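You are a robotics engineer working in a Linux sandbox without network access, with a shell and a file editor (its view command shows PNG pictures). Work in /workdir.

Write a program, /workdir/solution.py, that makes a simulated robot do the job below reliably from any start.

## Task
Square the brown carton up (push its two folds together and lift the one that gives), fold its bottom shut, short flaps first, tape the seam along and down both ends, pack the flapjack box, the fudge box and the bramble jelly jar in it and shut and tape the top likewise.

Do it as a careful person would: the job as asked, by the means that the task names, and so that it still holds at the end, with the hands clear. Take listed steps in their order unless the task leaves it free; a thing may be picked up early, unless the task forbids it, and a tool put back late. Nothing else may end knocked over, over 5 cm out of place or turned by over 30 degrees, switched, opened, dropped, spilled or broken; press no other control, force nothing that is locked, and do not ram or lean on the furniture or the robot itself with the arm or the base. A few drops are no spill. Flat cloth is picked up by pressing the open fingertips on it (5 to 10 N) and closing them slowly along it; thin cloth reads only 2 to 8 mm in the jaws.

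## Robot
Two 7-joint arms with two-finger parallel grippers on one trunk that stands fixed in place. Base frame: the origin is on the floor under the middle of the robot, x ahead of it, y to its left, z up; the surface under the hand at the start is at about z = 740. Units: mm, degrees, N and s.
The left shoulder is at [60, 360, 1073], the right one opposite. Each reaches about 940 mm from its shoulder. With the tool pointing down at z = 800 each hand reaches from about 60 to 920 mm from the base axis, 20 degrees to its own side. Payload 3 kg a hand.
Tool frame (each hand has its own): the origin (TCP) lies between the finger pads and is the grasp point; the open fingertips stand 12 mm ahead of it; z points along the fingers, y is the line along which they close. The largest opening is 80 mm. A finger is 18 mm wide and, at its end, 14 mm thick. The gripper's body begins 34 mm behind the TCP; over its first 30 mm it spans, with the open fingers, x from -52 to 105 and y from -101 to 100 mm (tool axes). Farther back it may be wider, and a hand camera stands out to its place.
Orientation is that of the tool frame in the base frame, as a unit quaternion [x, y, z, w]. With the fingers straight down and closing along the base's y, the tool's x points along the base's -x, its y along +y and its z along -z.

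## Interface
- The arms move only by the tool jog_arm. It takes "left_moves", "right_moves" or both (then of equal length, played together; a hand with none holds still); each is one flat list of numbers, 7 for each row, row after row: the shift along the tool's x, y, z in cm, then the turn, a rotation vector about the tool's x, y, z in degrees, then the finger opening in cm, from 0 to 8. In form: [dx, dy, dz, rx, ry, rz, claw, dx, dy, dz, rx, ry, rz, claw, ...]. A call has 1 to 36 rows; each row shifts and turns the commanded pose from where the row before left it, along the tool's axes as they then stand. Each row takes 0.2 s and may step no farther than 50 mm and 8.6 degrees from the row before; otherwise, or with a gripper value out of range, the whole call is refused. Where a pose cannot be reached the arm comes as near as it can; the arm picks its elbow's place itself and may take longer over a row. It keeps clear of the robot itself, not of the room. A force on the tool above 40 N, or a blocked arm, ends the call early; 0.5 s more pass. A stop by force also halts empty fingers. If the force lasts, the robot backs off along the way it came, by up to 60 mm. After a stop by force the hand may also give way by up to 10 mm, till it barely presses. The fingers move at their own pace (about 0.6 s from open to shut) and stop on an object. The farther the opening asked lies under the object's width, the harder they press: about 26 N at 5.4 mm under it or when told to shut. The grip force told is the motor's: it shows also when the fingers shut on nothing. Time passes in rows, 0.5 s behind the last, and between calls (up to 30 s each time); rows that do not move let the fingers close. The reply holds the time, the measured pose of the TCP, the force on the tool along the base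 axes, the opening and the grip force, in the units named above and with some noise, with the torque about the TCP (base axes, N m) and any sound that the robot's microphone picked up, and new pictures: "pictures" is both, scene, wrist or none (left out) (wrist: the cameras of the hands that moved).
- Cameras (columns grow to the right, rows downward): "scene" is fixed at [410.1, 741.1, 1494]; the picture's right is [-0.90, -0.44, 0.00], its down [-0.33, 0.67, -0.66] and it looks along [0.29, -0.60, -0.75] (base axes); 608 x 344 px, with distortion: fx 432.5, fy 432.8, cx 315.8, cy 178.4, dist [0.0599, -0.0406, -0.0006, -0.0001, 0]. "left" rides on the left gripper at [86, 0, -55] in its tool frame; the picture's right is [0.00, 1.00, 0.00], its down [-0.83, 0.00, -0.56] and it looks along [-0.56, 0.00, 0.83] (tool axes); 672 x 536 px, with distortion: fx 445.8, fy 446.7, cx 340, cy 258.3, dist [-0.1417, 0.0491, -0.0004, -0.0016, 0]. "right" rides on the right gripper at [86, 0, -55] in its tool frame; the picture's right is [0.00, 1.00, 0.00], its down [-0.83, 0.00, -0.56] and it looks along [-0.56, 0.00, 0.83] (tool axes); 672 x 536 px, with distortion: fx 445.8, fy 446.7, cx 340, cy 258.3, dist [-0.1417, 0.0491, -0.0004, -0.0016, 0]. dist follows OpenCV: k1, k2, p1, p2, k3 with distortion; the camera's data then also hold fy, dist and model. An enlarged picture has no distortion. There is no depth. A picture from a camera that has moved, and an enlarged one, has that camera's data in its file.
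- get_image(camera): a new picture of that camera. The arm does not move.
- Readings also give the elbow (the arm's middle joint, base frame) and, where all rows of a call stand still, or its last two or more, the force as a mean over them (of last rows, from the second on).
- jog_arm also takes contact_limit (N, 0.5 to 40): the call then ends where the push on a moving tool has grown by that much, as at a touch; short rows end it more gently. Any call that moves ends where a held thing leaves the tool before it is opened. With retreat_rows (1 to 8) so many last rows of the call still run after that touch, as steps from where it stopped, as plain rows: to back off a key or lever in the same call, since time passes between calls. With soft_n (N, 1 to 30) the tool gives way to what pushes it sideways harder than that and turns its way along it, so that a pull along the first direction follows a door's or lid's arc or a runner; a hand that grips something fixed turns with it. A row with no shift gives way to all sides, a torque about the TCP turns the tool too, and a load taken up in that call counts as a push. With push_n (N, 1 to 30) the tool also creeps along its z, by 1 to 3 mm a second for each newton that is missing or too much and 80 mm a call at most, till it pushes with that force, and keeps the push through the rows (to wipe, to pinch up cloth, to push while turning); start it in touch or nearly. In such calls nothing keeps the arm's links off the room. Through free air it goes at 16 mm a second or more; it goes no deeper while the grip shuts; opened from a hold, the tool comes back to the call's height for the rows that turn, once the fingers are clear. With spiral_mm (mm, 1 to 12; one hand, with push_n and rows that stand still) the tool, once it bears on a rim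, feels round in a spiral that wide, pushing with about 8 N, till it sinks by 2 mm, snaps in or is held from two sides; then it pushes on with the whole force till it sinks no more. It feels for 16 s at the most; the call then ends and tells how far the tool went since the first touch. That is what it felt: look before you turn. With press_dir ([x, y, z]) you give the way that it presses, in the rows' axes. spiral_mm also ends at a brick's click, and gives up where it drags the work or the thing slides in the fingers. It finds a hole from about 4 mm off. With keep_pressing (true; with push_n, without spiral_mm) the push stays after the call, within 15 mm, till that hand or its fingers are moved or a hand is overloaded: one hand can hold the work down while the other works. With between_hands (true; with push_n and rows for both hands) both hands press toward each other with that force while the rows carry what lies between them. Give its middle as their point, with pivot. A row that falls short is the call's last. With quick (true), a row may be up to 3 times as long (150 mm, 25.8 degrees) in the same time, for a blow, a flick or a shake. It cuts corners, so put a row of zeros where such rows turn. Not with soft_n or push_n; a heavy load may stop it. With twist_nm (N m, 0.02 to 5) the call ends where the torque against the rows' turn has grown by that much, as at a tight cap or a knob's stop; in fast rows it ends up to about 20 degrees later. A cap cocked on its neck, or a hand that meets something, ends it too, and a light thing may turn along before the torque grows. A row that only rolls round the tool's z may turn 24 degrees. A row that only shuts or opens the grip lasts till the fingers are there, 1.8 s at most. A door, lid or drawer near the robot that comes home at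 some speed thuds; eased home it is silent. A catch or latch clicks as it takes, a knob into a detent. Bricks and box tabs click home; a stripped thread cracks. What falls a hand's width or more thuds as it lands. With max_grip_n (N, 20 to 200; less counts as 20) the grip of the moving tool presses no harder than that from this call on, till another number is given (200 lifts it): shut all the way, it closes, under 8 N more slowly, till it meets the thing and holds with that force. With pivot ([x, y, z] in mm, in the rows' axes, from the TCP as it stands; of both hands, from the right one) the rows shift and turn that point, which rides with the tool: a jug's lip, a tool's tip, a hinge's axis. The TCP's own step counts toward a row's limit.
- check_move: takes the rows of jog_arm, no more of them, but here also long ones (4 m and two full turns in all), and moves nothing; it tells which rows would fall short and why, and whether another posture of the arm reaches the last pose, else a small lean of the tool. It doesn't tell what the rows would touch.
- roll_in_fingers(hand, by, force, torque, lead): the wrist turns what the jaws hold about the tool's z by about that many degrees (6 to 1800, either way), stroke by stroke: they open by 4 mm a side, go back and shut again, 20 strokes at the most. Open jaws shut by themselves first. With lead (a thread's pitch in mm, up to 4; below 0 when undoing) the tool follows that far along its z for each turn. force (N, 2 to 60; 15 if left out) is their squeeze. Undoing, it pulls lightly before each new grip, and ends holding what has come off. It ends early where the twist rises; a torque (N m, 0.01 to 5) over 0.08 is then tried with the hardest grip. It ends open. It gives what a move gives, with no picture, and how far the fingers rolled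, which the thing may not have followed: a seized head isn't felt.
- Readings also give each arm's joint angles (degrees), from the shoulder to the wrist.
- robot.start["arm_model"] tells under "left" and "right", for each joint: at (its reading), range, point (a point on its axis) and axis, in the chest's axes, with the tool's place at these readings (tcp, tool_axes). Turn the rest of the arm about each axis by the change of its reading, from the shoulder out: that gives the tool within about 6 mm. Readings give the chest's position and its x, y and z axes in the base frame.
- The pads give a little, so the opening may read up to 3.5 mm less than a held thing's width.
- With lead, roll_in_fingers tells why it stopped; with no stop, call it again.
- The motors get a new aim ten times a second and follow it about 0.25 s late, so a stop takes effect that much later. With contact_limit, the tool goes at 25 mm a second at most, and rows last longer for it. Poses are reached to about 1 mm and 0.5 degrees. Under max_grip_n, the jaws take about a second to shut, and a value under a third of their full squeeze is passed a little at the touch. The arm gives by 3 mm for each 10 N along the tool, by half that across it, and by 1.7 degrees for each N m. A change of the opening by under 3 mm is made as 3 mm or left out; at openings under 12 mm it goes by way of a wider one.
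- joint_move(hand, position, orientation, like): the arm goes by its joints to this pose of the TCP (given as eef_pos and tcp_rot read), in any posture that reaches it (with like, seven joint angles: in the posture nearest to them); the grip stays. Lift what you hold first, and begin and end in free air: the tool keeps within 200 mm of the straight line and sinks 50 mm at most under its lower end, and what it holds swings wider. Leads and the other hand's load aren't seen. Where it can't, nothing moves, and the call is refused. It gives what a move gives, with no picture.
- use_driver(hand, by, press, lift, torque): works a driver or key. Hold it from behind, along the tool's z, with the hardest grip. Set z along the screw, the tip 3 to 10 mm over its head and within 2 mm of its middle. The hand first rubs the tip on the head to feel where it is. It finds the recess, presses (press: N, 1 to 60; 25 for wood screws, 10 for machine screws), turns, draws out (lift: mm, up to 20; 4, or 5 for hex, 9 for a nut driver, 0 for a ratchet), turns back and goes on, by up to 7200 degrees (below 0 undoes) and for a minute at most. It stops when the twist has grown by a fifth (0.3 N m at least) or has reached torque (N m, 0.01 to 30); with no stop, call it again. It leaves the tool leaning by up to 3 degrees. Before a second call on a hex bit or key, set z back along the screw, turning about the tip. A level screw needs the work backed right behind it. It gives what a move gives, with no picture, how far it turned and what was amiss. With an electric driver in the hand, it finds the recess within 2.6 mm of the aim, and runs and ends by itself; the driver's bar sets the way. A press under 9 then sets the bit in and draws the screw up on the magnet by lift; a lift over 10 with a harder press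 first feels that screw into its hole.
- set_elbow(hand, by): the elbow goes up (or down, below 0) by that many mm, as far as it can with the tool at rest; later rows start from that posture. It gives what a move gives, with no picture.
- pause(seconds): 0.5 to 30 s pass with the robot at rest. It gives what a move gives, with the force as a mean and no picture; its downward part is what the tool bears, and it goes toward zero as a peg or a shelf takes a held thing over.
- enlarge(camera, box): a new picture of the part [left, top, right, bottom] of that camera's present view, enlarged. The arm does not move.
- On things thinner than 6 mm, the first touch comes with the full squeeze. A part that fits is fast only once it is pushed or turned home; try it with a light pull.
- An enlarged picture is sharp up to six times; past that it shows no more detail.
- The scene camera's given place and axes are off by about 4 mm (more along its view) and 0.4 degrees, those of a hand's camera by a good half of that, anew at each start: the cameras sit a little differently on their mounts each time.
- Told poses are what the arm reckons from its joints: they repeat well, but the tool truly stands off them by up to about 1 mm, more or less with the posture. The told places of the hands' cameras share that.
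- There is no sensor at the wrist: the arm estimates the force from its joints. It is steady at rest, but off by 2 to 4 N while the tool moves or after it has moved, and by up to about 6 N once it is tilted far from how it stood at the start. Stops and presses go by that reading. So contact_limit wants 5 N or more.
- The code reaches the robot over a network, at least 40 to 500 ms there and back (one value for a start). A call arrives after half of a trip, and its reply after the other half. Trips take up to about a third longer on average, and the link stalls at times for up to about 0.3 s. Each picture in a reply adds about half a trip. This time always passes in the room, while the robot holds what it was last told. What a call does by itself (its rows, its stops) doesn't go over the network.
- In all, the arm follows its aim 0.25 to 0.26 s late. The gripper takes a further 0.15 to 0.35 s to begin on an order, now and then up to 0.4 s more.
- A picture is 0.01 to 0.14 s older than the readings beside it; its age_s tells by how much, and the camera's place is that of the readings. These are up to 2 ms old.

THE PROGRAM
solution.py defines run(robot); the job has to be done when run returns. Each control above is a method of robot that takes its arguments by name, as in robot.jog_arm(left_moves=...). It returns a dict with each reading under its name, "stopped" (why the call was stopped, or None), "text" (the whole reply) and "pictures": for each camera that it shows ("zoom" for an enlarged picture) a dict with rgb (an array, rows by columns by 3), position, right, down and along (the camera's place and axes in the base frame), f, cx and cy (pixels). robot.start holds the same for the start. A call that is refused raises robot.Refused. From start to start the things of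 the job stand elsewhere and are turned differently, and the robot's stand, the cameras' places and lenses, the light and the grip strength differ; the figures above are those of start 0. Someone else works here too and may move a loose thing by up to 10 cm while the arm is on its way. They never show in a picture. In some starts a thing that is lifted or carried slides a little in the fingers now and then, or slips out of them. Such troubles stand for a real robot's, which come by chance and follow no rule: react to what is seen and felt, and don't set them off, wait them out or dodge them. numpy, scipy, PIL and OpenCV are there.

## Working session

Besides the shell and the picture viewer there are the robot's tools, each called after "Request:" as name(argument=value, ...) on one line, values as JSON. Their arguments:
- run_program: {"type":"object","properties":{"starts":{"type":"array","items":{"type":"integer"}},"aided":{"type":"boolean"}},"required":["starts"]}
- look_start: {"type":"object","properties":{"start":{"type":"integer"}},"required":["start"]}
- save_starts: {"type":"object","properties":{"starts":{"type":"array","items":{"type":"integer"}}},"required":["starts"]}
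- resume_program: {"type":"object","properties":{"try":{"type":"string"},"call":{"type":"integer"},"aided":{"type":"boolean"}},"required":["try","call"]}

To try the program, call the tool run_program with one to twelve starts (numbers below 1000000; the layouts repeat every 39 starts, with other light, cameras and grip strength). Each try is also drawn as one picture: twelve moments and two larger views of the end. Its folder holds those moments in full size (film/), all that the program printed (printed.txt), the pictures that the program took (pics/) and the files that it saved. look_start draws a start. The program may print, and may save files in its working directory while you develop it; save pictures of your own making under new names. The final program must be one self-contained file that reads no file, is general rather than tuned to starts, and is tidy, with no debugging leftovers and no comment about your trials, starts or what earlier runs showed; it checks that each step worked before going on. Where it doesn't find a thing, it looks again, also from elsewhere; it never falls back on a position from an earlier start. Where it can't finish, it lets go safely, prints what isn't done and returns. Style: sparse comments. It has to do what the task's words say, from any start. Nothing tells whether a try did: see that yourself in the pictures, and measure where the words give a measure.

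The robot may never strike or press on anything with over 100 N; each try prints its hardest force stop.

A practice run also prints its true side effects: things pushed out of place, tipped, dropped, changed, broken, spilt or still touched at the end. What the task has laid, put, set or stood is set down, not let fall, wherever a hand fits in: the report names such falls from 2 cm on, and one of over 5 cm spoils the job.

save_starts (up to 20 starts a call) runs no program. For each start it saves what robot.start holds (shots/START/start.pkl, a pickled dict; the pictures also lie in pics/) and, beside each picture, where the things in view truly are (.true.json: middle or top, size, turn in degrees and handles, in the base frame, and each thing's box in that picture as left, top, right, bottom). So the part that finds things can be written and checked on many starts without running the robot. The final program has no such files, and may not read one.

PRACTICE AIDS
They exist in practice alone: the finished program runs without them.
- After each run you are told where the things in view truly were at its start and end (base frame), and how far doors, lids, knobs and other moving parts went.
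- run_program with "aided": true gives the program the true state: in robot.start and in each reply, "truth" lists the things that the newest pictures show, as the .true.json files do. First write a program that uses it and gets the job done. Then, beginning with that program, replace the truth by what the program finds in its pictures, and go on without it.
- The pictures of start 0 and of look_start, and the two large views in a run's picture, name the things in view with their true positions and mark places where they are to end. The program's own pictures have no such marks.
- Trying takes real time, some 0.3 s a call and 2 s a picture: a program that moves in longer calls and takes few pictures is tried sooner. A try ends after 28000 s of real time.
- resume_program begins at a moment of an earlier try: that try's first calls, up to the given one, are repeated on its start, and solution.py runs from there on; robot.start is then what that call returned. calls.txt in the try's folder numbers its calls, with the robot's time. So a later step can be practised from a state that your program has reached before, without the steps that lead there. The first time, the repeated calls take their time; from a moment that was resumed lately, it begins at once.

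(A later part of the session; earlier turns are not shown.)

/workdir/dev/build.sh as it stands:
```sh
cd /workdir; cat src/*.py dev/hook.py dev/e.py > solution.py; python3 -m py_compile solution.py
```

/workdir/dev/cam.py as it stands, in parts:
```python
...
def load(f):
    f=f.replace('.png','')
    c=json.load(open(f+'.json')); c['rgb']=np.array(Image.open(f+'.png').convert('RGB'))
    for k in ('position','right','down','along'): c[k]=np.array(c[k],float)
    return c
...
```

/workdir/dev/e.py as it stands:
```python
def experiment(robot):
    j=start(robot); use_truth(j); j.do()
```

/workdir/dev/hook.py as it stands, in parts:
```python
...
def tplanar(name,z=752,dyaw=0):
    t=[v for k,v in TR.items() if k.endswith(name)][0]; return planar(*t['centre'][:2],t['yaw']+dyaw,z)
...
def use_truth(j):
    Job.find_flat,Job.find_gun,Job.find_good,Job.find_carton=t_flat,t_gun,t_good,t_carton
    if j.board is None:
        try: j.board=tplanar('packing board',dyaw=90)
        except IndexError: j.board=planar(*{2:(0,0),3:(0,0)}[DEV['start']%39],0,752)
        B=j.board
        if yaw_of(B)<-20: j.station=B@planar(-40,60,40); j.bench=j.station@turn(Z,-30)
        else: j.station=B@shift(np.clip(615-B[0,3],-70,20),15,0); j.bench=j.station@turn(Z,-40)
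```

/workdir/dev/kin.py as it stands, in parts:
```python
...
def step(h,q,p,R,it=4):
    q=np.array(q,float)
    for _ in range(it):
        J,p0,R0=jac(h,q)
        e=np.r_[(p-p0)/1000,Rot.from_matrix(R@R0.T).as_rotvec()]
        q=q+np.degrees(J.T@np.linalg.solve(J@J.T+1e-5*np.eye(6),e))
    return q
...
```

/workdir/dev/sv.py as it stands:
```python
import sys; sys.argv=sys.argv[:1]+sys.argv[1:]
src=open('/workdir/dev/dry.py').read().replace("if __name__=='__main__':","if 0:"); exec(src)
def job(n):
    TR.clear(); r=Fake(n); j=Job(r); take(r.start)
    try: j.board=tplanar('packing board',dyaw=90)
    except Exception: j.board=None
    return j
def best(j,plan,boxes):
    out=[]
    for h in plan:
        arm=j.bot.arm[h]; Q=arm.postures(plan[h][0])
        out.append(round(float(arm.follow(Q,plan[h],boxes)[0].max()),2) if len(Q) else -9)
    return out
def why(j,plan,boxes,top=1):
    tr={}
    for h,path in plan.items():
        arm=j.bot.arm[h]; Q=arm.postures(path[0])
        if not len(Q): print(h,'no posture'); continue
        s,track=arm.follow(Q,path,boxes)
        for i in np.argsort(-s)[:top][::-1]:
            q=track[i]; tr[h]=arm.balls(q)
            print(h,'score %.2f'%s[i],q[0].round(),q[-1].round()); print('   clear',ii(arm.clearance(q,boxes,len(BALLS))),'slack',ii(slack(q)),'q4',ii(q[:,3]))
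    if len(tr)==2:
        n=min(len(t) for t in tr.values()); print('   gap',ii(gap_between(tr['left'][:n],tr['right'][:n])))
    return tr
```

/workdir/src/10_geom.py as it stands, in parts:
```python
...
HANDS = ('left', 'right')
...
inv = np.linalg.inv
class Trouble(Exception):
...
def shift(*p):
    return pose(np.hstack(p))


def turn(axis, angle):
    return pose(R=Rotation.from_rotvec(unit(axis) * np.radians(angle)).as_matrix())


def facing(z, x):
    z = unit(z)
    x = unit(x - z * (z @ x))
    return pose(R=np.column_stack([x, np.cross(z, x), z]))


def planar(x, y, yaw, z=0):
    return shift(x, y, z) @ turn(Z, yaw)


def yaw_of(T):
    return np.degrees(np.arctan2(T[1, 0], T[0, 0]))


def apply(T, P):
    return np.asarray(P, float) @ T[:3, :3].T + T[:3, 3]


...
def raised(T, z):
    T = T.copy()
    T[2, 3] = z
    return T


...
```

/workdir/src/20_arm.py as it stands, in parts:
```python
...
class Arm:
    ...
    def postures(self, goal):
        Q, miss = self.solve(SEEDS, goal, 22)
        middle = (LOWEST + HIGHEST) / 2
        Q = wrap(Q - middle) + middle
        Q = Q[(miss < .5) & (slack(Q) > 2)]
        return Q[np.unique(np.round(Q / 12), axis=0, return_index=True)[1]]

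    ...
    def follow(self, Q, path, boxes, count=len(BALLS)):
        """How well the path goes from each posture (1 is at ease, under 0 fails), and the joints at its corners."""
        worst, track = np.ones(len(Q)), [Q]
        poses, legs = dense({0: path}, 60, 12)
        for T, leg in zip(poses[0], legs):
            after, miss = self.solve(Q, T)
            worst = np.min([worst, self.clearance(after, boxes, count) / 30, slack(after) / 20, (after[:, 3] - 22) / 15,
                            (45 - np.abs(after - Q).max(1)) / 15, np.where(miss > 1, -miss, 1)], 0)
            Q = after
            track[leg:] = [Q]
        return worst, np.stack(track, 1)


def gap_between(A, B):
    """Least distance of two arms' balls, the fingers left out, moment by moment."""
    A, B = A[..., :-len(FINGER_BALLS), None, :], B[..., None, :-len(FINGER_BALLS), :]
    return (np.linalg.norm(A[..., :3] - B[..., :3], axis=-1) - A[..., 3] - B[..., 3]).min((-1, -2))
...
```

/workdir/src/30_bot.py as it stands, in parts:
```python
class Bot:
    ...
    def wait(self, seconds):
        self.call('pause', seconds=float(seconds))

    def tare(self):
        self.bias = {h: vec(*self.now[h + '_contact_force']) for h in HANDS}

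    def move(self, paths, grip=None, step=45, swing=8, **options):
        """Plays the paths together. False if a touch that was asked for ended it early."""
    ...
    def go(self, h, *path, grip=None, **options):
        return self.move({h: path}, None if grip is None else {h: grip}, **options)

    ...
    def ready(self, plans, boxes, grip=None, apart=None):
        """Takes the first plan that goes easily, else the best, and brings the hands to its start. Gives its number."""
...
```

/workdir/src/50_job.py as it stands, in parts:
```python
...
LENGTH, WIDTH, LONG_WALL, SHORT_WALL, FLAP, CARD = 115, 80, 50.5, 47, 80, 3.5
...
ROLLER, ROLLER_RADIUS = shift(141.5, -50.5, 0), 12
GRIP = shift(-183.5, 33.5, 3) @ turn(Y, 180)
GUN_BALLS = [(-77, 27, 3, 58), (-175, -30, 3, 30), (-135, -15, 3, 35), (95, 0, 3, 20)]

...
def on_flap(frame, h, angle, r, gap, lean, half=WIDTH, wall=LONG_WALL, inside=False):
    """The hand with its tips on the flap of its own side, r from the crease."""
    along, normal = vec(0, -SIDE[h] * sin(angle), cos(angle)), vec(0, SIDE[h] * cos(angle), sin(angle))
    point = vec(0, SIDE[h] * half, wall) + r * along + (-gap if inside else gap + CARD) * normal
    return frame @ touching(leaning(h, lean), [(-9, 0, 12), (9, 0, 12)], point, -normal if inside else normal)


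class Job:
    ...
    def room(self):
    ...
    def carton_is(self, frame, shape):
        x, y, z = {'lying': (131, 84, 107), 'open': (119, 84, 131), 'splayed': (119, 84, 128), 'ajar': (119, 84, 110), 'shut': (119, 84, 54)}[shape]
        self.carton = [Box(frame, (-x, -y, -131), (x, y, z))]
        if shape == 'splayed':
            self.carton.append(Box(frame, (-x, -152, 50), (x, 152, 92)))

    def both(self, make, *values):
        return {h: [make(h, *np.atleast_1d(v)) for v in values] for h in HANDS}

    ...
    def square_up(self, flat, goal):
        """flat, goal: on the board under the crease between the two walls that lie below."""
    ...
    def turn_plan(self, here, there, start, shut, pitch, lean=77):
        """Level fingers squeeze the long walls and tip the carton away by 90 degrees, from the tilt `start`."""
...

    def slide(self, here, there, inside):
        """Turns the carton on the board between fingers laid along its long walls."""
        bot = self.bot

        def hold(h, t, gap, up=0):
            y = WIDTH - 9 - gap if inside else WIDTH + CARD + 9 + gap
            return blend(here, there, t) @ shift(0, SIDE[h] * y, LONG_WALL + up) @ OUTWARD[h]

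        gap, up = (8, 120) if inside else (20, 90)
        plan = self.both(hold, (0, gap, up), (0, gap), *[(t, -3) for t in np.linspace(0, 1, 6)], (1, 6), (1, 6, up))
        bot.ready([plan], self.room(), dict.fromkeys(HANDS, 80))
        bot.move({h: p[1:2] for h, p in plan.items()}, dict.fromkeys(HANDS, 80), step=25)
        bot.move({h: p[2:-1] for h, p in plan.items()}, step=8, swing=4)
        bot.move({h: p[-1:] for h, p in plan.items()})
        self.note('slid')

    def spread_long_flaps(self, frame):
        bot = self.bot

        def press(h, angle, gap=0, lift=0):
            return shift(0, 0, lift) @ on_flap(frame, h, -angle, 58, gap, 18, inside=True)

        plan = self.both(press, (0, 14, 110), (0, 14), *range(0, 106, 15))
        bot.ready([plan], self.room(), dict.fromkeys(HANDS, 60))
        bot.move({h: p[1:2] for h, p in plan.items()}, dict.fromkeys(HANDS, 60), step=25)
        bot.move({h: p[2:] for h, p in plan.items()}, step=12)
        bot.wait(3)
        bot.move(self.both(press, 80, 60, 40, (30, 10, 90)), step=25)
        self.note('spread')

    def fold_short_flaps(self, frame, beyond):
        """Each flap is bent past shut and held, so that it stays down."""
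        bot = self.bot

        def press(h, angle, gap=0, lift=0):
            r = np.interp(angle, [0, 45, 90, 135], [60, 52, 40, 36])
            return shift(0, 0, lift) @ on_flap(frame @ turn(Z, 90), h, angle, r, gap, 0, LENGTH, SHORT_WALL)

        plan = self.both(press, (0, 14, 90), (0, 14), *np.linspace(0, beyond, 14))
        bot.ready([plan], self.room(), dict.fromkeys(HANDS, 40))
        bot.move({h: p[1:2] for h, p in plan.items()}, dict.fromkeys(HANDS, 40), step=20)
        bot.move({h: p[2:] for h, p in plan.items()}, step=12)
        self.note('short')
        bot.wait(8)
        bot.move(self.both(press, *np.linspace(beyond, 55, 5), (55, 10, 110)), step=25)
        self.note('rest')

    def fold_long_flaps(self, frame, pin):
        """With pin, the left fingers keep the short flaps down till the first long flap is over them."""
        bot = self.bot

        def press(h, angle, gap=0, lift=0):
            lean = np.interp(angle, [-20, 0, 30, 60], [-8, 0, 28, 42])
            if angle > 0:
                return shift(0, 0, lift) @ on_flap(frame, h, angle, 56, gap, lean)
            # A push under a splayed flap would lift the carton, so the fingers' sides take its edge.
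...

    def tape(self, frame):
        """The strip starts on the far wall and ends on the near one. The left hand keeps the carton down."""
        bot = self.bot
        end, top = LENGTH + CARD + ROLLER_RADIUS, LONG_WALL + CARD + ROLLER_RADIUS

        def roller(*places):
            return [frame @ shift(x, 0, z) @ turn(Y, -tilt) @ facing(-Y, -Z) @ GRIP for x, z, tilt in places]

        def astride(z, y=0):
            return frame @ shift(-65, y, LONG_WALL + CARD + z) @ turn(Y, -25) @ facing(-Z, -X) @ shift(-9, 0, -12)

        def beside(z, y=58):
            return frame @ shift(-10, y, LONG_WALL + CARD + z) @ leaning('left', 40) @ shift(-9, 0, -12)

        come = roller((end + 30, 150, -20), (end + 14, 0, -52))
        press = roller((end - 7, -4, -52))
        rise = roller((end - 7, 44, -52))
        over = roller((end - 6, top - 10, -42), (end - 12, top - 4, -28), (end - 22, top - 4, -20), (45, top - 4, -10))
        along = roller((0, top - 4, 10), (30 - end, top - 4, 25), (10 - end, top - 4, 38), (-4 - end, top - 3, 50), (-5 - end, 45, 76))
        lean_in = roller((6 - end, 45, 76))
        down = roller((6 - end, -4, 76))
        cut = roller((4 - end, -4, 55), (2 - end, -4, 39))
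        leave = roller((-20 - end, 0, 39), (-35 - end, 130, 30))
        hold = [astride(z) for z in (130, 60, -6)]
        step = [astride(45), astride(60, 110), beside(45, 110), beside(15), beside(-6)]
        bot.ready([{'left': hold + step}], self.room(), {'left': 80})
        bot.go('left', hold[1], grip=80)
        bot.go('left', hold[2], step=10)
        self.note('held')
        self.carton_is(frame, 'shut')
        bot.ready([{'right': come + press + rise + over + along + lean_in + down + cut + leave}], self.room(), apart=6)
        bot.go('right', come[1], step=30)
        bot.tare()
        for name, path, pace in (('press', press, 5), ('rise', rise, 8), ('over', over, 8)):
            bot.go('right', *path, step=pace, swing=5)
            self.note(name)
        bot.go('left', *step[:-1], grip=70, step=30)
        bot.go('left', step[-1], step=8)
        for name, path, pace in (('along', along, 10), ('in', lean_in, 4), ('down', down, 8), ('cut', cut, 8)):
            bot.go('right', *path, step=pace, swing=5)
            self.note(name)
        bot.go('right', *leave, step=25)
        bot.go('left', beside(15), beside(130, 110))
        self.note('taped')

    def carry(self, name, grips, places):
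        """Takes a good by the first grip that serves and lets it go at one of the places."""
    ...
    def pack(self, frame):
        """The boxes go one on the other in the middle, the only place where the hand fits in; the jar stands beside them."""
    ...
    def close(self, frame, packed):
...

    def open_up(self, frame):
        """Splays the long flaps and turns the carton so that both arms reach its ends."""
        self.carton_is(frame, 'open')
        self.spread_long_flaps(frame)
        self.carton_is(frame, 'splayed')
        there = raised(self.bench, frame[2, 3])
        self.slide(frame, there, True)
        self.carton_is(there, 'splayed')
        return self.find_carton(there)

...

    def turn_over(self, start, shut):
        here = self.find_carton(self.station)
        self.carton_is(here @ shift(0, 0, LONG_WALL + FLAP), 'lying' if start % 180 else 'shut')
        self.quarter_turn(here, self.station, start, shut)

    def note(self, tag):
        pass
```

```bash
cd /workdir && sh dev/build.sh && cat > tmp/s1.py <<'EOF'
exec(open('/workdir/dev/sv.py').read())
j=job(30); use_truth(j); j.board=None; use_truth(j)
print(j.board[:3,3], yaw_of(j.board), j.station[:3,3])
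end, top = LENGTH + CARD + ROLLER_RADIUS, LONG_WALL + CARD + ROLLER_RADIUS
j.bot.arm['right'].carry(GUN_BALLS)
for yaw in (-20,-30,-40,-50,-60):
  for dx in (0,-40):
    frame=raised(j.station@shift(dx,0,0)@turn(Z,yaw),752+130.5)
    def roller(*places):
        return [frame @ shift(x, 0, z) @ turn(Y, -tilt) @ facing(-Y, -Z) @ GRIP for x, z, tilt in places]
    j.carton_is(frame,'shut')
    for far in (-52,-35):
        path=roller((end + 30, 150, -20), (end + 14, 0, far),(end - 7, -4, far),(end - 7, 44, far),(end - 6, top - 10, far+10), (end - 12, top - 4, -28), (end - 22, top - 4, -20), (45, top - 4, -10),
        (0, top - 4, 10), (30 - end, top - 4, 25), (10 - end, top - 4, 38), (-4 - end, top - 3, 50), (-5 - end, 45, 76),(6 - end, 45, 76),(6 - end, -4, 76),(4 - end, -4, 55), (2 - end, -4, 39),(-20 - end, 0, 39), (-35 - end, 130, 30))
        print('yaw',yaw,'dx',dx,'far',far)
        why(j,{'right':path},j.room())
EOF
python3 tmp/s1.py 2>&1 | cut -c1-260
```

```text
[632.  26. 752.] 0.0 [615.  41. 752.]
yaw -20 dx 0 far -52
right score -0.14 [ 9. 41.  7. 66. 97. 57. 90.] [ 18. -17.  32. 137. 147.  41.   5.]
   clear (0,2,-1,-2,-3,-4,-4,3,48,78,45,21,27,33,38,50,59,47,31) slack (29,4,11,8,18,35,45,51,41,23,14,6,-3,-1,0,5,11,7,17) q4 (66,40,53,56,64,76,84,102,119,135,140,143,147,146,146,145,142,143,137)
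yaw -20 dx 0 far -35
right score -0.14 [ 9. 41.  7. 66. 97. 57. 90.] [ 18. -17.  32. 137. 147.  41.   5.]
   clear (0,-2,-3,-3,-3,-4,-3,4,48,78,45,21,27,32,38,50,59,47,31) slack (29,27,31,28,38,35,45,51,41,23,14,6,-3,-1,0,5,11,7,17) q4 (66,61,68,69,76,76,84,102,119,135,140,143,147,146,146,145,142,143,137)
yaw -20 dx -40 far -52
right score -0.45 [ 10.  32.   4.  80. 102.  58.  84.] [ 23. -21.  31. 140. 152.  39.   4.]
   clear (-2,-4,-4,-4,-4,-2,-1,22,68,53,19,-6,1,7,37,23,31,13,25) slack (35,15,19,15,25,40,49,47,38,19,9,1,-9,-7,-5,-1,5,2,12) q4 (80,64,71,73,78,88,94,111,126,140,144,147,150,150,150,149,147,148,140)
yaw -20 dx -40 far -35
right score -0.45 [ 10.  32.   4.  80. 102.  58.  84.] [ 24. -21.  31. 140. 152.  39.   4.]
   clear (-2,-2,-2,-3,-2,-2,-1,22,68,53,19,-6,1,7,37,23,31,13,25) slack (35,34,37,33,43,40,49,47,38,19,9,1,-9,-7,-5,-1,5,2,12) q4 (80,76,82,83,88,88,94,111,126,140,144,147,150,150,150,149,147,148,140)
yaw -30 dx 0 far -52
right score -0.93 [  7.  31.   8.  82. 106.  49.  81.] [ 22.  -8.  32. 128. 168.  31. -15.]
   clear (-13,-22,-22,-22,-19,-14,-10,15,60,71,58,41,37,37,15,43,55,55,50) slack (38,20,24,20,29,44,48,39,27,6,-4,-12,-19,-17,-15,-12,-6,-10,-4) q4 (82,69,75,76,81,89,95,108,120,130,133,134,137,137,137,137,135,136,128)
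yaw -30 dx 0 far -35
right score -0.93 [  7.  31.   8.  82. 106.  49.  81.] [ 22.  -8.  32. 128. 168.  31. -15.]
   clear (-13,-19,-17,-17,-14,-14,-10,15,60,71,58,41,37,37,15,43,55,55,50) slack (38,39,42,38,47,44,48,39,27,6,-4,-12,-19,-17,-15,-12,-6,-10,-4) q4 (82,79,84,85,89,89,95,108,120,130,133,134,137,137,137,137,135,136,128)
yaw -30 dx -40 far -52
right score -1.19 [  5.  23.   9.  92. 109.  50.  76.] [ 20. -14.  37. 131. 173.  31. -16.]
   clear (-11,-29,-28,-28,-24,-18,-7,33,70,53,28,12,23,26,22,39,42,33,32) slack (43,27,30,26,34,47,45,36,23,1,-9,-17,-24,-22,-20,-17,-12,-15,-9) q4 (92,82,87,88,92,99,104,116,127,135,137,138,140,141,140,141,140,140,131)
yaw -30 dx -40 far -35
right score -1.19 [  5.  23.   9.  92. 109.  50.  76.] [ 20. -14.  37. 131. 173.  31. -16.]
   clear (-11,-24,-22,-22,-17,-18,-7,33,70,53,28,12,23,26,22,39,42,33,32) slack (43,44,47,42,47,47,45,36,23,1,-9,-17,-24,-22,-20,-17,-12,-15,-9) q4 (92,91,95,95,99,99,104,116,127,135,137,138,140,141,140,141,140,140,131)
yaw -40 dx 0 far -52
right score -1.63 [  4.  22.  10.  94. 117.  42.  71.] [ 26.  -0.  30. 119. 192.  30. -40.]
   clear (-10,-42,-40,-39,-33,-22,-8,28,62,61,56,47,5,7,-7,19,36,35,70) slack (47,33,36,32,40,38,35,25,11,-13,-23,-29,-33,-31,-29,-27,-23,-26,-28) q4 (94,87,90,91,94,100,104,113,120,125,125,126,126,127,126,128,128,128,119)
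yaw -40 dx 0 far -35
right score -1.63 [  4.  22.  10.  94. 117.  42.  71.] [ 26.  -0.  30. 119. 192.  30. -40.]
   clear (-10,-33,-30,-29,-21,-22,-9,28,62,61,56,47,5,7,-6,19,36,35,70) slack (47,40,38,40,38,38,35,25,11,-13,-23,-29,-33,-31,-29,-27,-23,-26,-28) q4 (94,93,97,97,100,100,104,113,120,125,125,126,126,127,126,128,128,128,119)
yaw -40 dx -40 far -52
right score -1.83 [  2.  15.  12. 103. 120.  43.  68.] [ 21.  -5.  37. 124. 197.  30. -41.]
   clear (14,-47,-43,-42,-34,-8,10,50,71,65,48,37,15,17,-1,29,48,47,49) slack (44,37,38,36,38,35,32,22,7,-18,-28,-34,-37,-35,-33,-31,-27,-30,-33) q4 (103,97,100,102,104,109,112,121,127,130,130,130,130,131,130,132,133,132,124)
yaw -40 dx -40 far -35
right score -1.80 [ -4.  15.  19. 103. 119.  42.  67.] [ 13.  -6.  45. 124. 196.  30. -40.]
   clear (9,-50,-46,-38,-15,-16,3,46,71,65,48,39,19,21,9,34,52,51,47) slack (45,39,36,38,36,36,33,22,7,-18,-28,-34,-36,-35,-32,-31,-27,-30,-32) q4 (103,103,106,106,109,109,112,121,127,130,130,130,130,131,130,132,133,132,124)
yaw -50 dx 0 far -52
right score -2.38 [  8.  14.   6. 104. 131.  37.  61.] [ 36.   7.  21. 113. 212.  34. -59.]
   clear (24,-39,-35,-34,-22,3,18,48,58,46,32,16,-24,-22,-26,-9,10,6,49) slack (33,28,26,27,26,23,20,8,-8,-32,-40,-44,-46,-45,-43,-41,-38,-40,-48) q4 (104,102,104,105,107,110,112,117,120,120,118,117,114,115,115,118,120,119,113)
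yaw -50 dx 0 far -35
right score -2.38 [  8.  14.   6. 104. 131.  37.  61.] [ 36.   7.  21. 113. 212.  34. -60.]
   clear (24,-28,-23,-15,4,3,18,48,58,46,33,16,-24,-21,-25,-9,10,7,49) slack (33,25,23,25,23,23,20,8,-8,-32,-40,-44,-46,-45,-43,-41,-38,-40,-48) q4 (104,106,109,108,110,110,112,117,120,120,118,117,114,115,115,118,120,119,113)
yaw -50 dx -40 far -52
right score -2.58 [-32.  10.  48. 111. 133.  34.  53.] [ -8.   7.  70. 118. 216.  39. -66.]
   clear (22,-76,-70,-60,-37,-2,16,52,74,72,66,53,28,30,40,51,65,63,75) slack (31,34,31,31,28,23,19,5,-12,-36,-43,-46,-43,-42,-38,-39,-38,-40,-52) q4 (111,108,111,112,114,117,119,124,127,125,124,123,120,121,120,124,126,125,118)
yaw -50 dx -40 far -35
right score -2.58 [-42.  13.  59. 111. 132.  32.  51.] [-13.   9.  76. 119. 216.  40. -68.]
   clear (5,-71,-63,-52,-23,-26,0,44,76,73,65,59,33,37,40,59,59,69,80) slack (32,30,27,27,23,23,19,5,-12,-36,-43,-45,-42,-42,-38,-38,-37,-39,-52) q4 (111,112,114,114,116,116,119,124,127,126,125,123,120,121,120,124,126,125,119)
yaw -60 dx 0 far -52
right score -2.94 [-32.   9.  47. 111. 148.  29.  42.] [  9.  20.  54. 107. 223.  47. -81.]
   clear (27,-80,-71,-60,-35,2,18,36,49,58,49,36,33,33,46,46,54,51,53) slack (16,20,18,17,14,8,4,-11,-28,-47,-51,-52,-50,-49,-46,-46,-45,-47,-59) q4 (111,113,114,115,116,118,119,121,120,116,112,109,103,105,104,109,113,111,107)
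yaw -60 dx 0 far -35
right score -2.89 [ 133.  -13. -116.  110.  149.   27.   36.] [ 184.  -22. -120.  107.  222.   49.  -83.]
   clear (-1,-86,-77,-65,-32,-36,-7,24,37,45,60,48,43,43,57,58,68,64,63) slack (15,16,13,12,8,8,3,-11,-28,-46,-50,-51,-48,-48,-46,-45,-44,-46,-58) q4 (110,115,117,116,117,117,118,121,121,116,113,109,103,105,104,109,114,111,107)
yaw -60 dx -40 far -52
right score -2.99 [-41.  -1.  54. 120. 149.  34.  47.] [ -1.  21.  69. 113. 224.  54. -84.]
   clear (50,-88,-79,-63,-31,17,47,79,76,49,66,51,40,40,54,57,70,66,67) slack (15,19,16,15,12,6,2,-13,-31,-49,-52,-53,-49,-49,-45,-46,-46,-47,-60) q4 (120,121,123,123,125,126,127,128,127,122,118,114,108,109,108,114,119,116,113)
yaw -60 dx -40 far -35
right score -2.95 [ 124.    2. -110.  120.  149.   34.   48.] [ 177.  -23. -108.  113.  223.   55.  -85.]
   clear (53,-87,-78,-59,-17,-21,20,73,76,37,63,57,45,45,58,63,65,67,61) slack (15,14,11,9,6,6,1,-13,-31,-49,-51,-52,-49,-48,-45,-46,-45,-46,-59) q4 (120,124,125,125,126,125,127,128,127,122,118,114,108,109,108,114,119,117,113)
```

```bash
cd /workdir && cat > tmp/s2.py <<'EOF'
exec(open('/workdir/dev/sv.py').read())
import sys
end, top = LENGTH + CARD + ROLLER_RADIUS, LONG_WALL + CARD + ROLLER_RADIUS
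for n in map(int,sys.argv[1:]):
  j=job(n); B=j.board
  print(n,B[:3,3], yaw_of(B))
  j.bot.arm['right'].carry(GUN_BALLS)
  far,near=-42,70
  for yaw in (0,-10,-20,-30):
   for x in (560,600,640):
    row=[]
    for u in (-60,0,60,120):
      frame=planar(x,B[1,3]+u,yaw,752+130.5)
      def roller(*places):
        return [frame @ shift(x, 0, z) @ turn(Y, -tilt) @ facing(-Y, -Z) @ GRIP for x, z, tilt in places]
      j.carton_is(frame,'shut')
      path=roller((end + 30, 150, -20), (end + 14, 0, far),(end - 7, 44, far), (end - 22, top - 4, -20), 
        (0, top - 4, 10), (30 - end, top - 4, 25),  (-4 - end, top - 3, 50), (-5 - end, 45, near),(6 - end, -4, near), (2 - end, -4, 39), (-35 - end, 130, 30))
      row.append(best(j,{'right':path},j.room())[0])
    print('yaw',yaw,'x',x,row,flush=True)
EOF
time python3 tmp/s2.py 30 1 2>&1 | cut -c1-260; python3 - <<'EOF'
import json,glob
for n in range(39):
    T={t['name']:t for f in glob.glob(f'/workdir/shots/{n}/pics/*.true.json') for t in json.load(open(f))['things']}
    b=[v for k,v in T.items() if 'board' in k]
    print(n, b and ([round(x) for x in b[0]['centre'][:2]],b[0]['yaw']), end='; ')
EOF
```

```text
30 [632.  26. 752.] 0.0
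yaw 0 x 560 [-0.06, -15.57, -29.52, -9]
yaw 0 x 600 [-9, -9, -9, -9]
yaw 0 x 640 [-9, -9, -9, -9]
yaw -10 x 560 [0.18, 0.55, -0.01, 0.04]
yaw -10 x 600 [0.31, -4.79, -21.03, -9]
yaw -10 x 640 [-9, -9, -9, -9]
yaw -20 x 560 [-0.1, -0.41, -0.61, -0.7]
yaw -20 x 600 [0.23, -0.12, -0.32, -0.45]
yaw -20 x 640 [0.39, 0.15, -7.81, -9]
yaw -30 x 560 [-1.01, -1.23, -1.33, -1.42]
yaw -30 x 600 [-0.72, -0.94, -1.09, -1.2]
yaw -30 x 640 [-0.54, -0.69, -0.86, -0.98]
1 [621.   8. 752.] 0.0
yaw 0 x 560 [-0.12, -7.12, -22.15, -9]
yaw 0 x 600 [-9, -9, -9, -9]
yaw 0 x 640 [-9, -9, -9, -9]
yaw -10 x 560 [0.08, 0.5, 0.12, 0.1]
yaw -10 x 600 [0.31, -0.03, -19.25, -9]
yaw -10 x 640 [-9, -9, -9, -9]
yaw -20 x 560 [0.01, -0.32, -0.58, -0.65]
yaw -20 x 600 [0.35, -0.03, -0.26, -0.4]
yaw -20 x 640 [0.39, 0.23, -4.6, -18.85]
yaw -30 x 560 [-0.93, -1.18, -1.28, -1.37]
yaw -30 x 600 [-0.62, -0.89, -1.03, -1.14]
yaw -30 x 640 [-0.54, -0.61, -0.77, -0.93]
0 ([576, 16], -89.0); 1 ([621, 8], -90.0); 2 []; 3 []; 4 ([623, 23], -90.0); 5 ([625, 21], -91.0); 6 ([632, 17], -91.0); 7 ([570, -7], -90.0); 8 ([723, 78], -89.0); 9 ([682, 26], -90.0); 10 ([722, 46], -90.0); 11 ([622, 2], -90.0); 12 ([577, 44], -90.0); 13 ([679, 51], -90.0); 14 ([518, -435], -135.0); 15 ([629, 39], -90.0); 16 ([731, 2], -90.0); 17 ([730, 19], -90.0); 18 ([630, 14], -90.0); 19 ([635, 45], -90.0); 20 ([731, 21], -89.0); 21 ([547, -419], -135.0); 22 ([526, -431], -135.0); 23 ([536, -429], -135.0); 24 ([638, 2], -90.0); 25 ([570, 3], -90.0); 26 ([632, -2], -89.0); 27 ([730, 13], -89.0); 28 ([572, 49], -90.0); 29 ([634, 25], -91.0); 30 ([632, 26], -90.0); 31 ([535, -428], -135.0); 32 ([723, 16], -90.0); 33 ([632, 21], -91.0); 34 ([629, 34], -89.0); 35 ([676, 60], -89.0); 36 ([626, 3], -89.0); 37 ([676, -14], -90.0); 38 ([540, -410], -135.0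); 
real	0m11.710s
user	0m11.653s
sys	0m0.089s
```

```bash
cd /workdir && cat > tmp/s3.py <<'EOF'
exec(open('/workdir/dev/sv.py').read())
import sys
end, top = LENGTH + CARD + ROLLER_RADIUS, LONG_WALL + CARD + ROLLER_RADIUS
n=int(sys.argv[1]); xs=eval(sys.argv[2]); us=eval(sys.argv[3]); yaws=eval(sys.argv[4])
j=job(n); B=j.board
print(n,B[:3,3], yaw_of(B))
j.bot.arm['right'].carry(GUN_BALLS)
far,near=-48,72
for beta in (0,15,30):
  G=GRIP@turn(Y,-beta)
  for yaw in yaws:
   row=[]
   for x in xs:
    for u in us:
      frame=raised(B@planar(x,u,yaw),752+130.5)
      def roller(*places):
        return [frame @ shift(x, 0, z) @ turn(Y, -tilt) @ facing(-Y, -Z) @ G for x, z, tilt in places]
      j.carton_is(frame,'shut')
      path=roller((end + 30, 150, -20), (end + 14, 0, far),(end - 7, 44, far), (end - 22, top - 4, -20), (45, top - 4, -10),
        (30 - end, top - 4, 25),  (-4 - end, top - 3, 50), (-5 - end, 45, near),(6 - end, -4, near), (2 - end, -4, 39), (-35 - end, 130, 30))
      R=j.room()
      row.append('%5.2f(%5.2f %5.2f)'%tuple(max(-9,best(j,{'right':p},R)[0]) for p in (path,path[:5],path[4:])))
   print('beta',beta,'yaw',yaw,' | '.join(row),flush=True)
print((facing(-Y, -Z) @ G)[:3,2])
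EOF
time python3 tmp/s3.py 30 "(-40,10)" "(-50,10,70)" "(-15,-25,-35,-45,-60)" 2>&1 | cut -c1-260
```

```text
30 [632.  26. 752.] 0.0
beta 0 yaw -15  0.41( 0.41  0.58) |  0.21( 0.40  0.21) | -0.10(-0.10 -0.02) | -9.00(-9.00  0.85) | -9.00(-9.00  0.54) | -9.00(-9.00  0.34)
beta 0 yaw -25 -0.41( 0.06 -0.41) | -0.66( 0.91 -0.65) | -0.79( 1.00 -0.78) | -0.08( 0.06 -0.08) | -0.32( 0.45 -0.31) | -0.47( 0.27 -0.48)
beta 0 yaw -35 -1.24(-0.75 -1.17) | -1.40( 1.00 -1.29) | -1.52( 1.00 -1.45) | -0.91(-0.75 -0.79) | -1.10( 0.96 -1.05) | -1.24( 1.00 -1.23)
beta 0 yaw -45 -1.89(-1.19 -1.76) | -2.03( 0.75 -2.02) | -2.33( 0.44 -2.33) | -1.63(-1.19 -1.45) | -1.82( 0.81 -1.75) | -2.07( 0.65 -2.07)
beta 0 yaw -60 -2.92(-1.11 -9.00) | -2.97(-0.43 -9.00) | -3.01(-0.81 -9.00) | -2.70(-1.11 -9.00) | -2.87(-0.29 -9.00) | -2.96(-0.66 -9.00)
beta 15 yaw -15 -8.93(-8.93 -0.68) | -9.00(-9.00 -0.97) | -9.00(-9.00 -1.19) | -9.00(-9.00 -0.26) | -9.00(-9.00 -0.58) | -9.00(-9.00 -0.83)
beta 15 yaw -25 -1.63(-0.35 -1.63) | -1.84( 0.32 -1.85) | -1.96( 0.24 -1.93) | -6.58(-6.52 -1.25) | -9.00(-9.00 -1.46) | -9.00(-9.00 -1.70)
beta 15 yaw -35 -2.39(-1.42 -2.38) | -2.51( 0.58 -2.49) | -2.91( 0.69 -2.63) | -2.08(-1.42 -2.04) | -2.25( 0.35 -2.23) | -2.33( 0.36 -2.04)
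beta 15 yaw -45 -2.98(-2.09 -2.98) | -3.60(-0.09 -3.60) | -3.91( 0.81 -3.13) | -2.85(-2.09 -2.78) | -3.32(-0.09 -3.31) | -3.44( 0.82 -2.64)
beta 15 yaw -60 -4.12(-2.31 -3.48) | -4.24(-0.31 -2.58) | -4.39(-0.03 -0.59) | -4.13(-2.31 -3.69) | -4.36(-0.31 -2.35) | -4.67( 0.20 -1.73)
beta 30 yaw -15 -9.00(-9.00 -1.93) | -9.00(-9.00 -2.23) | -9.00(-9.00 -2.45) | -9.00(-9.00 -1.53) | -9.00(-9.00 -1.82) | -9.00(-9.00 -2.08)
beta 30 yaw -25 -2.90(-0.37 -2.90) | -3.05(-0.51 -2.79) | -6.82(-6.82 -2.51) | -9.00(-9.00 -2.51) | -9.00(-9.00 -2.57) | -9.00(-9.00 -2.21)
beta 30 yaw -35 -4.52(-1.59 -2.96) | -5.00( 0.11 -2.79) | -4.06( 0.01 -2.15) | -4.63(-1.59 -2.68) | -4.05(-0.36 -2.32) | -3.30(-3.03 -1.86)
beta 30 yaw -45 -6.19(-2.55 -1.83) | -5.94(-0.55 -1.18) | -4.75( 0.30 -0.19) | -6.16(-2.55 -2.29) | -5.29(-0.55 -1.66) | -3.80( 0.01 -2.47)
beta 30 yaw -60 -4.73(-3.16 -1.35) | -5.59(-1.16 -0.16) | -4.59( 0.22 -0.50) | -3.31(-3.16 -1.09) | -6.13(-1.16 -0.86) | -5.57(-0.49 -0.52)
[ 0.   0.9 -0.5]
real	0m29.753s
user	0m29.783s
sys	0m0.052s
```

```bash
cd /workdir && sed -i 's/for beta in (0,15,30)/for beta in eval(sys.argv[5])/; s/row.append(.*/row.append("%5.2f"%max(-9,best(j,{"right":path},R)[0]))/' tmp/s3.py && (python3 tmp/s3.py 30 "(-50,-10,30,70)" "(-50,10,70)" "(0,-10,-20,-30,-40)" "(-10,-18)" 2>&1 | cut -c1-260 & python3 tmp/s3.py 16 "(-60,-20)" "(-100,-50,10,70)" "(-10,-20,-30,-40,-50)" "(0,-10,-18)" > tmp/o2.txt 2>&1; wait; cat tmp/o2.txt)
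```

```text
30 [632.  26. 752.] 0.0
beta -10 yaw 0 -9.00 | -9.00 | -9.00 | -9.00 | -9.00 | -9.00 | -9.00 | -9.00 | -9.00 | -9.00 | -9.00 | -9.00
beta -10 yaw -10  0.47 |  0.65 | -0.91 | -9.00 | -9.00 | -9.00 | -9.00 | -9.00 | -9.00 | -9.00 | -9.00 | -9.00
beta -10 yaw -20  0.72 |  0.40 |  0.24 |  0.73 |  0.66 |  0.49 | -7.78 | -9.00 | -9.00 | -9.00 | -9.00 | -9.00
beta -10 yaw -30 -0.18 | -0.37 | -0.48 |  0.09 | -0.12 | -0.24 |  0.23 |  0.06 | -0.01 | -0.42 | -7.95 | -9.00
beta -10 yaw -40 -0.90 | -1.05 | -1.25 | -0.65 | -0.85 | -1.00 | -0.44 | -0.64 | -0.77 | -0.49 | -0.42 | -0.54
beta -18 yaw 0  0.10 | -9.00 | -9.00 | -9.00 | -9.00 | -9.00 | -9.00 | -9.00 | -9.00 | -9.00 | -9.00 | -9.00
beta -18 yaw -10  0.61 |  0.95 |  0.93 |  0.25 | -9.00 | -9.00 | -9.00 | -9.00 | -9.00 | -9.00 | -9.00 | -9.00
beta -18 yaw -20  0.80 |  0.74 |  0.50 |  0.81 |  0.66 |  0.64 |  0.22 | -9.00 | -9.00 | -9.00 | -9.00 | -9.00
beta -18 yaw -30  0.38 |  0.08 | -0.14 |  0.43 |  0.05 |  0.10 |  0.17 |  0.02 |  0.21 | -0.10 | -5.11 | -9.00
beta -18 yaw -40 -0.40 | -0.66 | -0.84 | -0.25 | -0.44 | -0.61 | -0.29 | -0.41 | -0.40 | -0.26 | -0.25 | -0.18
[0.  1.  0.3]
16 [731.   2. 752.] 0.0
beta 0 yaw -10 -9.00 | -9.00 | -9.00 | -9.00 | -9.00 | -9.00 | -9.00 | -9.00
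beta 0 yaw -20 -9.00 | -9.00 | -9.00 | -9.00 | -9.00 | -9.00 | -9.00 | -9.00
beta 0 yaw -30 -2.06 | -0.39 | -0.42 | -0.59 | -9.00 | -9.00 | -9.00 | -9.00
beta 0 yaw -40 -2.69 | -1.02 | -1.14 | -1.34 | -2.69 | -1.02 | -0.98 | -1.16
beta 0 yaw -50 -2.93 | -1.65 | -1.93 | -2.28 | -2.93 | -1.50 | -1.75 | -2.11
beta -10 yaw -10 -9.00 | -9.00 | -9.00 | -9.00 | -9.00 | -9.00 | -9.00 | -9.00
beta -10 yaw -20 -9.00 | -9.00 | -9.00 | -9.00 | -9.00 | -9.00 | -9.00 | -9.00
beta -10 yaw -30 -1.43 |  0.23 |  0.28 |  0.14 | -5.53 | -7.07 | -9.00 | -9.00
beta -10 yaw -40 -1.92 | -0.27 | -0.47 | -0.62 | -1.92 | -0.26 | -0.26 | -0.39
beta -10 yaw -50 -2.05 | -1.02 | -1.21 | -1.43 | -2.05 | -0.82 | -1.01 | -1.24
beta -18 yaw -10 -9.00 | -9.00 | -9.00 | -9.00 | -9.00 | -9.00 | -9.00 | -9.00
beta -18 yaw -20 -0.21 | -5.32 | -9.00 | -9.00 | -9.00 | -9.00 | -9.00 | -9.00
beta -18 yaw -30 -0.79 |  0.51 |  0.38 |  0.44 | -0.79 |  0.09 | -7.76 | -9.00
beta -18 yaw -40 -1.19 | -0.02 | -0.09 | -0.26 | -1.19 |  0.04 |  0.10 | -0.05
beta -18 yaw -50 -1.52 | -0.73 | -0.77 | -0.88 | -1.60 | -0.77 | -0.59 | -0.75
[0.  1.  0.3]
```

View /workdir/shots/14/pics/000_scene.png

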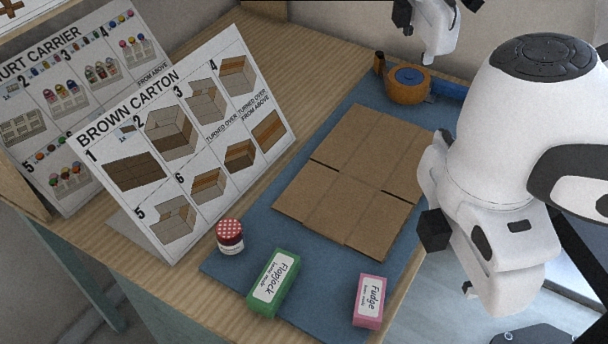

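```bash
cd /workdir && cat > tmp/s4.py <<'EOF'
exec(open('/workdir/dev/sv.py').read())
import sys
n=int(sys.argv[1]); xs=eval(sys.argv[2]); us=eval(sys.argv[3]); yaws=eval(sys.argv[4])
j=job(n); B=j.board
print(n,B[:3,3], yaw_of(B))
for start,shut in ((90,False),(180,True)):
  for yaw in yaws:
   row=[]
   for x in xs:
    for u in us:
      F=B@planar(x,u,yaw)
      j.carton=[]
      R=j.room()
      s=[best(j,j.turn_plan(F,F,start,shut,p),R) for p in (-65,-80,-45)]
      row.append('%5.2f %5.2f'%tuple(np.maximum(-9,max(s,key=min))))
   print('start',start,'yaw',yaw,' | '.join(row),flush=True)
EOF
(python3 tmp/s4.py 30 "(-50,-10)" "(-30,10,50)" "(0,-10,-20,-30)" 2>&1 | cut -c1-260 & python3 tmp/s4.py 16 "(-60,)" "(-50,10,70)" "(0,-10,-20,-30)" > tmp/o2.txt 2>&1; wait; cat tmp/o2.txt)
```

```text
30 [632.  26. 752.] 0.0
start 90 yaw 0  1.00 -0.37 |  1.00  0.97 |  1.00  1.00 |  1.00 -0.37 |  1.00  0.97 |  1.00  1.00
start 90 yaw -10  1.00 -0.57 |  1.00  0.76 |  1.00  1.00 |  1.00 -0.57 |  1.00  0.76 |  1.00  1.00
start 90 yaw -20  1.00 -0.38 |  1.00  0.86 |  1.00  0.73 |  1.00 -0.38 |  1.00  0.93 |  1.00  0.85
start 90 yaw -30  1.00  0.20 |  0.40  0.36 |  0.46  0.13 | -4.51  0.20 | -2.66  0.21 | -3.36  0.01
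start 180 yaw 0  1.00 -0.37 |  1.00  0.97 |  1.00  1.00 |  1.00 -0.37 |  1.00  0.97 |  1.00  1.00
start 180 yaw -10  1.00 -0.40 |  1.00  0.94 |  1.00  1.00 |  1.00 -0.40 |  1.00  0.94 |  1.00  1.00
start 180 yaw -20  1.00 -0.03 |  1.00  1.00 |  1.00  0.78 |  1.00 -0.03 |  1.00  0.89 |  0.80  0.88
start 180 yaw -30  1.00  0.27 |  0.74  0.17 |  0.82 -0.06 |  1.00  0.30 |  1.00  0.12 |  1.00 -0.09
16 [731.   2. 752.] 0.0
start 90 yaw 0  1.00 -1.03 |  1.00  0.97 |  1.00  1.00
start 90 yaw -10  1.00 -1.24 |  1.00  0.76 |  1.00  1.00
start 90 yaw -20  0.81 -1.04 |  1.00  0.96 |  1.00  1.00
start 90 yaw -30 -9.00 -0.46 | -9.00  0.69 | -9.00  0.35
start 180 yaw 0  1.00 -1.03 |  1.00  0.97 |  1.00  1.00
start 180 yaw -10  1.00 -1.06 |  1.00  0.94 |  1.00  1.00
start 180 yaw -20  1.00 -0.70 |  1.00  1.00 |  1.00  1.00
start 180 yaw -30 -9.00  0.04 | -9.00  0.57 | -9.00  0.23
```

```bash
cd /workdir
python3 - <<'EOF'
import re
s=open('src/50_job.py').read()
s=s.replace("GRIP = shift(-183.5, 33.5, 3) @ turn(Y, 180)\nGUN_BALLS = [(-77, 27, 3, 58), (-175, -30, 3, 30), (-135, -15, 3, 35), (95, 0, 3, 20)]",
"GRIP = shift(-186, 33.5, 5) @ turn(Y, 196)\nGUN_BALLS = [(*apply(inv(ROLLER @ GRIP), (x, y, 0)), r) for x, y, r in ((35, 10, 58), (133, -45, 30), (95, -30, 35), (-135, -17, 20))]")
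# drop slide
a=s.index("    def slide("); b=s.index("    def spread_long_flaps")
s=s[:a]+s[b:]
a=s.index("    def fold_short_flaps"); b=s.index("    def fold_long_flaps")
s=s[:a]+'''    def short_plan(self, frame, *steps):
        def press(h, angle, gap=0, lift=0):
            r = np.interp(angle, [0, 45, 90, 135], [60, 52, 40, 36])
            return shift(0, 0, lift) @ on_flap(frame @ turn(Z, 90), h, angle, r, gap, 0, LENGTH, SHORT_WALL)

        return self.both(press, *steps)

    def fold_short_flaps(self, frame, beyond):
        """Each flap is bent past shut and held, so that it stays down."""
        bot = self.bot
        plan = self.short_plan(frame, (0, 14, 90), (0, 14), *np.linspace(0, beyond, 14))
        bot.ready([plan], self.room(), dict.fromkeys(HANDS, 40))
        bot.move({h: p[1:2] for h, p in plan.items()}, dict.fromkeys(HANDS, 40), step=20)
        bot.move({h: p[2:] for h, p in plan.items()}, step=12)
        self.note('short')
        bot.wait(8)
        bot.move(self.short_plan(frame, *np.linspace(beyond, 55, 5), (55, 10, 110)), step=25)
        self.note('rest')

'''+s[b:]
a=s.index("    def tape("); b=s.index("        def astride")
s=s[:a]+'''    def tape_plan(self, frame):
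        """The legs of the gun's way: the roller's place in the carton's frame, and the gun's tilt."""
        end, top = LENGTH + CARD + ROLLER_RADIUS, LONG_WALL + CARD + ROLLER_RADIUS
        legs = {'come': [(end + 30, 150, -20), (end + 14, 0, -48)],
                'press': [(end - 7, -4, -48)],
                'rise': [(end - 7, 44, -48)],
                'over': [(end - 6, top - 10, -40), (end - 12, top - 4, -28), (end - 22, top - 4, -20), (45, top - 4, -10)],
                'along': [(0, top - 4, 10), (30 - end, top - 4, 25), (10 - end, top - 4, 38), (-4 - end, top - 3, 50), (-5 - end, 45, 74)],
                'in': [(6 - end, 45, 74)],
                'down': [(6 - end, -4, 74)],
                'cut': [(4 - end, -4, 55), (2 - end, -4, 39)],
                'leave': [(-20 - end, 0, 39), (-35 - end, 130, 30)]}
        return {name: [frame @ shift(x, 0, z) @ turn(Y, -tilt) @ facing(-Y, -Z) @ GRIP for x, z, tilt in leg] for name, leg in legs.items()}

    def tape(self, frame):
        """The strip starts on the far wall and ends on the near one. The left hand keeps the carton down."""
        bot, legs = self.bot, self.tape_plan(frame)

'''+s[b:]
a=s.index("        come = roller("); b=s.index("        hold = [astride")
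s=s[:a]+s[b:]
a=s.index("        bot.ready([{'right': come +"); b=s.index("        bot.go('left', beside(15), beside(130")
s=s[:a]+'''        bot.ready([{'right': sum(legs.values(), [])}], self.room(), apart=6)
        bot.go('right', legs['come'][1], step=30)
        bot.tare()
        for name, pace in (('press', 5), ('rise', 8), ('over', 8)):
            bot.go('right', *legs[name], step=pace, swing=5)
            self.note(name)
        bot.go('left', *step[:-1], grip=70, step=30)
        bot.go('left', step[-1], step=8)
        for name, pace in (('along', 10), ('in', 4), ('down', 8), ('cut', 8)):
            bot.go('right', *legs[name], step=pace, swing=5)
            self.note(name)
        bot.go('right', *legs['leave'], step=25)
'''+s[b:]
a=s.index("    def open_up("); b=s.index("    def turn_over")
s=s[:a]+'''    def open_up(self, height):
        frame = self.find_carton(self.station @ shift(0, 0, height))
        self.carton_is(frame, 'open')
        self.spread_long_flaps(frame)
        self.carton_is(frame, 'splayed')
        return self.find_carton(frame)

    def choose_station(self):
        """The carton's place on the board: where both the turning and the taping go most easily."""
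        arm, room, best = self.bot.arm, self.room(), (0, None)
        for v, u, yaw in itertools.product((-30, -58, 0), (10, -20, 40), (-18, -24, -12, -30)):
            station = self.board @ planar(v, u, yaw)
            arm['right'].carry(GUN_BALLS)
            score = min(arm['right'].ease(sum(self.tape_plan(station @ shift(0, 0, z)).values(), []), room) for z in (54, 130))
            arm['right'].carry([])
            for h, path in self.turn_plan(station, station, 180, True, -65).items():
                if score > best[0]:
                    score = min(score, arm[h].ease(path, room))
            if score > best[0]:
                best = score, station
                self.bot.note('station', v, u, yaw, '%.2f' % score)
            if score > .7:
                break
        if best[1] is None:
            raise Trouble('there is no place on the board where both arms can work')
        self.station = best[1]

    def do(self):
        self.choose_station()
        flat = self.find_flat()
        lying = raised(shift(self.station[:3, 3]) @ turn(Z, yaw_of(self.board)), self.board[2, 3])
        self.square_up(flat, lying @ shift(0, WIDTH - 10, 0))
        self.turn_over(90, False, lying)
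        self.close(self.open_up(LONG_WALL + FLAP), False)
        self.turn_over(180, True, self.station)
        self.turn_over(270, True, self.station)
        frame = self.open_up(LONG_WALL + CARD)
        self.pack(frame)
        self.close(self.find_carton(frame), True)

'''+s[b:]
s=s.replace('''    def turn_over(self, start, shut):
        here = self.find_carton(self.station)''','''    def turn_over(self, start, shut, expected):
        here = self.find_carton(expected)''')
open('src/50_job.py','w').write(s)
s=open('src/20_arm.py').read()
s=s.replace('''        return worst, np.stack(track, 1)
''','''        return worst, np.stack(track, 1)

    def ease(self, path, boxes):
        Q = self.postures(path[0])
        return self.follow(Q, path, boxes)[0].max() if len(Q) else -1
''')
open('src/20_arm.py','w').write(s)
s=open('dev/hook.py').read()
a=s.index("        except IndexError: j.board=")
s=s[:a]+'''        except IndexError: j.board=tplanar('tape gun',dyaw=0); j.board=planar(j.board[0,3]-4,j.board[1,3]+303,0,752)
'''
open('dev/hook.py','w').write(s)
EOF
sh dev/build.sh; time python3 dev/dry.py 30 | cut -c1-150 | sed 's/ l e(0.*//'
```

```text
    station -30 10 -18 0.32
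    station -30 40 -18 0.40
    ready 0 [0.91] [None, array([ 53.,  25., -36., 114.,  20.,  47., -85.])]
4 10s lift
5 16s swung
6 17s open
7 20s alone
8 22s over
9 25s over
11 44s rest
    ready 0 [1.0] [None, array([ 37.,   4., -25., 132., 105.,  71., -23.])]
15 54s squeezed
16 61s turned
17 62s down
    ready 0 [1.0] [array([ -5.,  10.,  24., 102.,  15.,  69., -94.]), array([ 38.,   7.,  -6., 108.,  15.,  52., -47.])]
24 80s spread
    ready 0 [0.0] None
Traceback (most recent call last):
  File "<string>", line 757, in run
  File "<string>", line 784, in experiment
  File "<string>", line 690, in do
  File "<string>", line 649, in close
  File "<string>", line 499, in fold_short_flaps
  File "<string>", line 314, in ready
Trouble: the arms have no posture for their next move

end call 24 real 16 s

real	0m16.786s
user	0m16.610s
sys	0m0.149s
```

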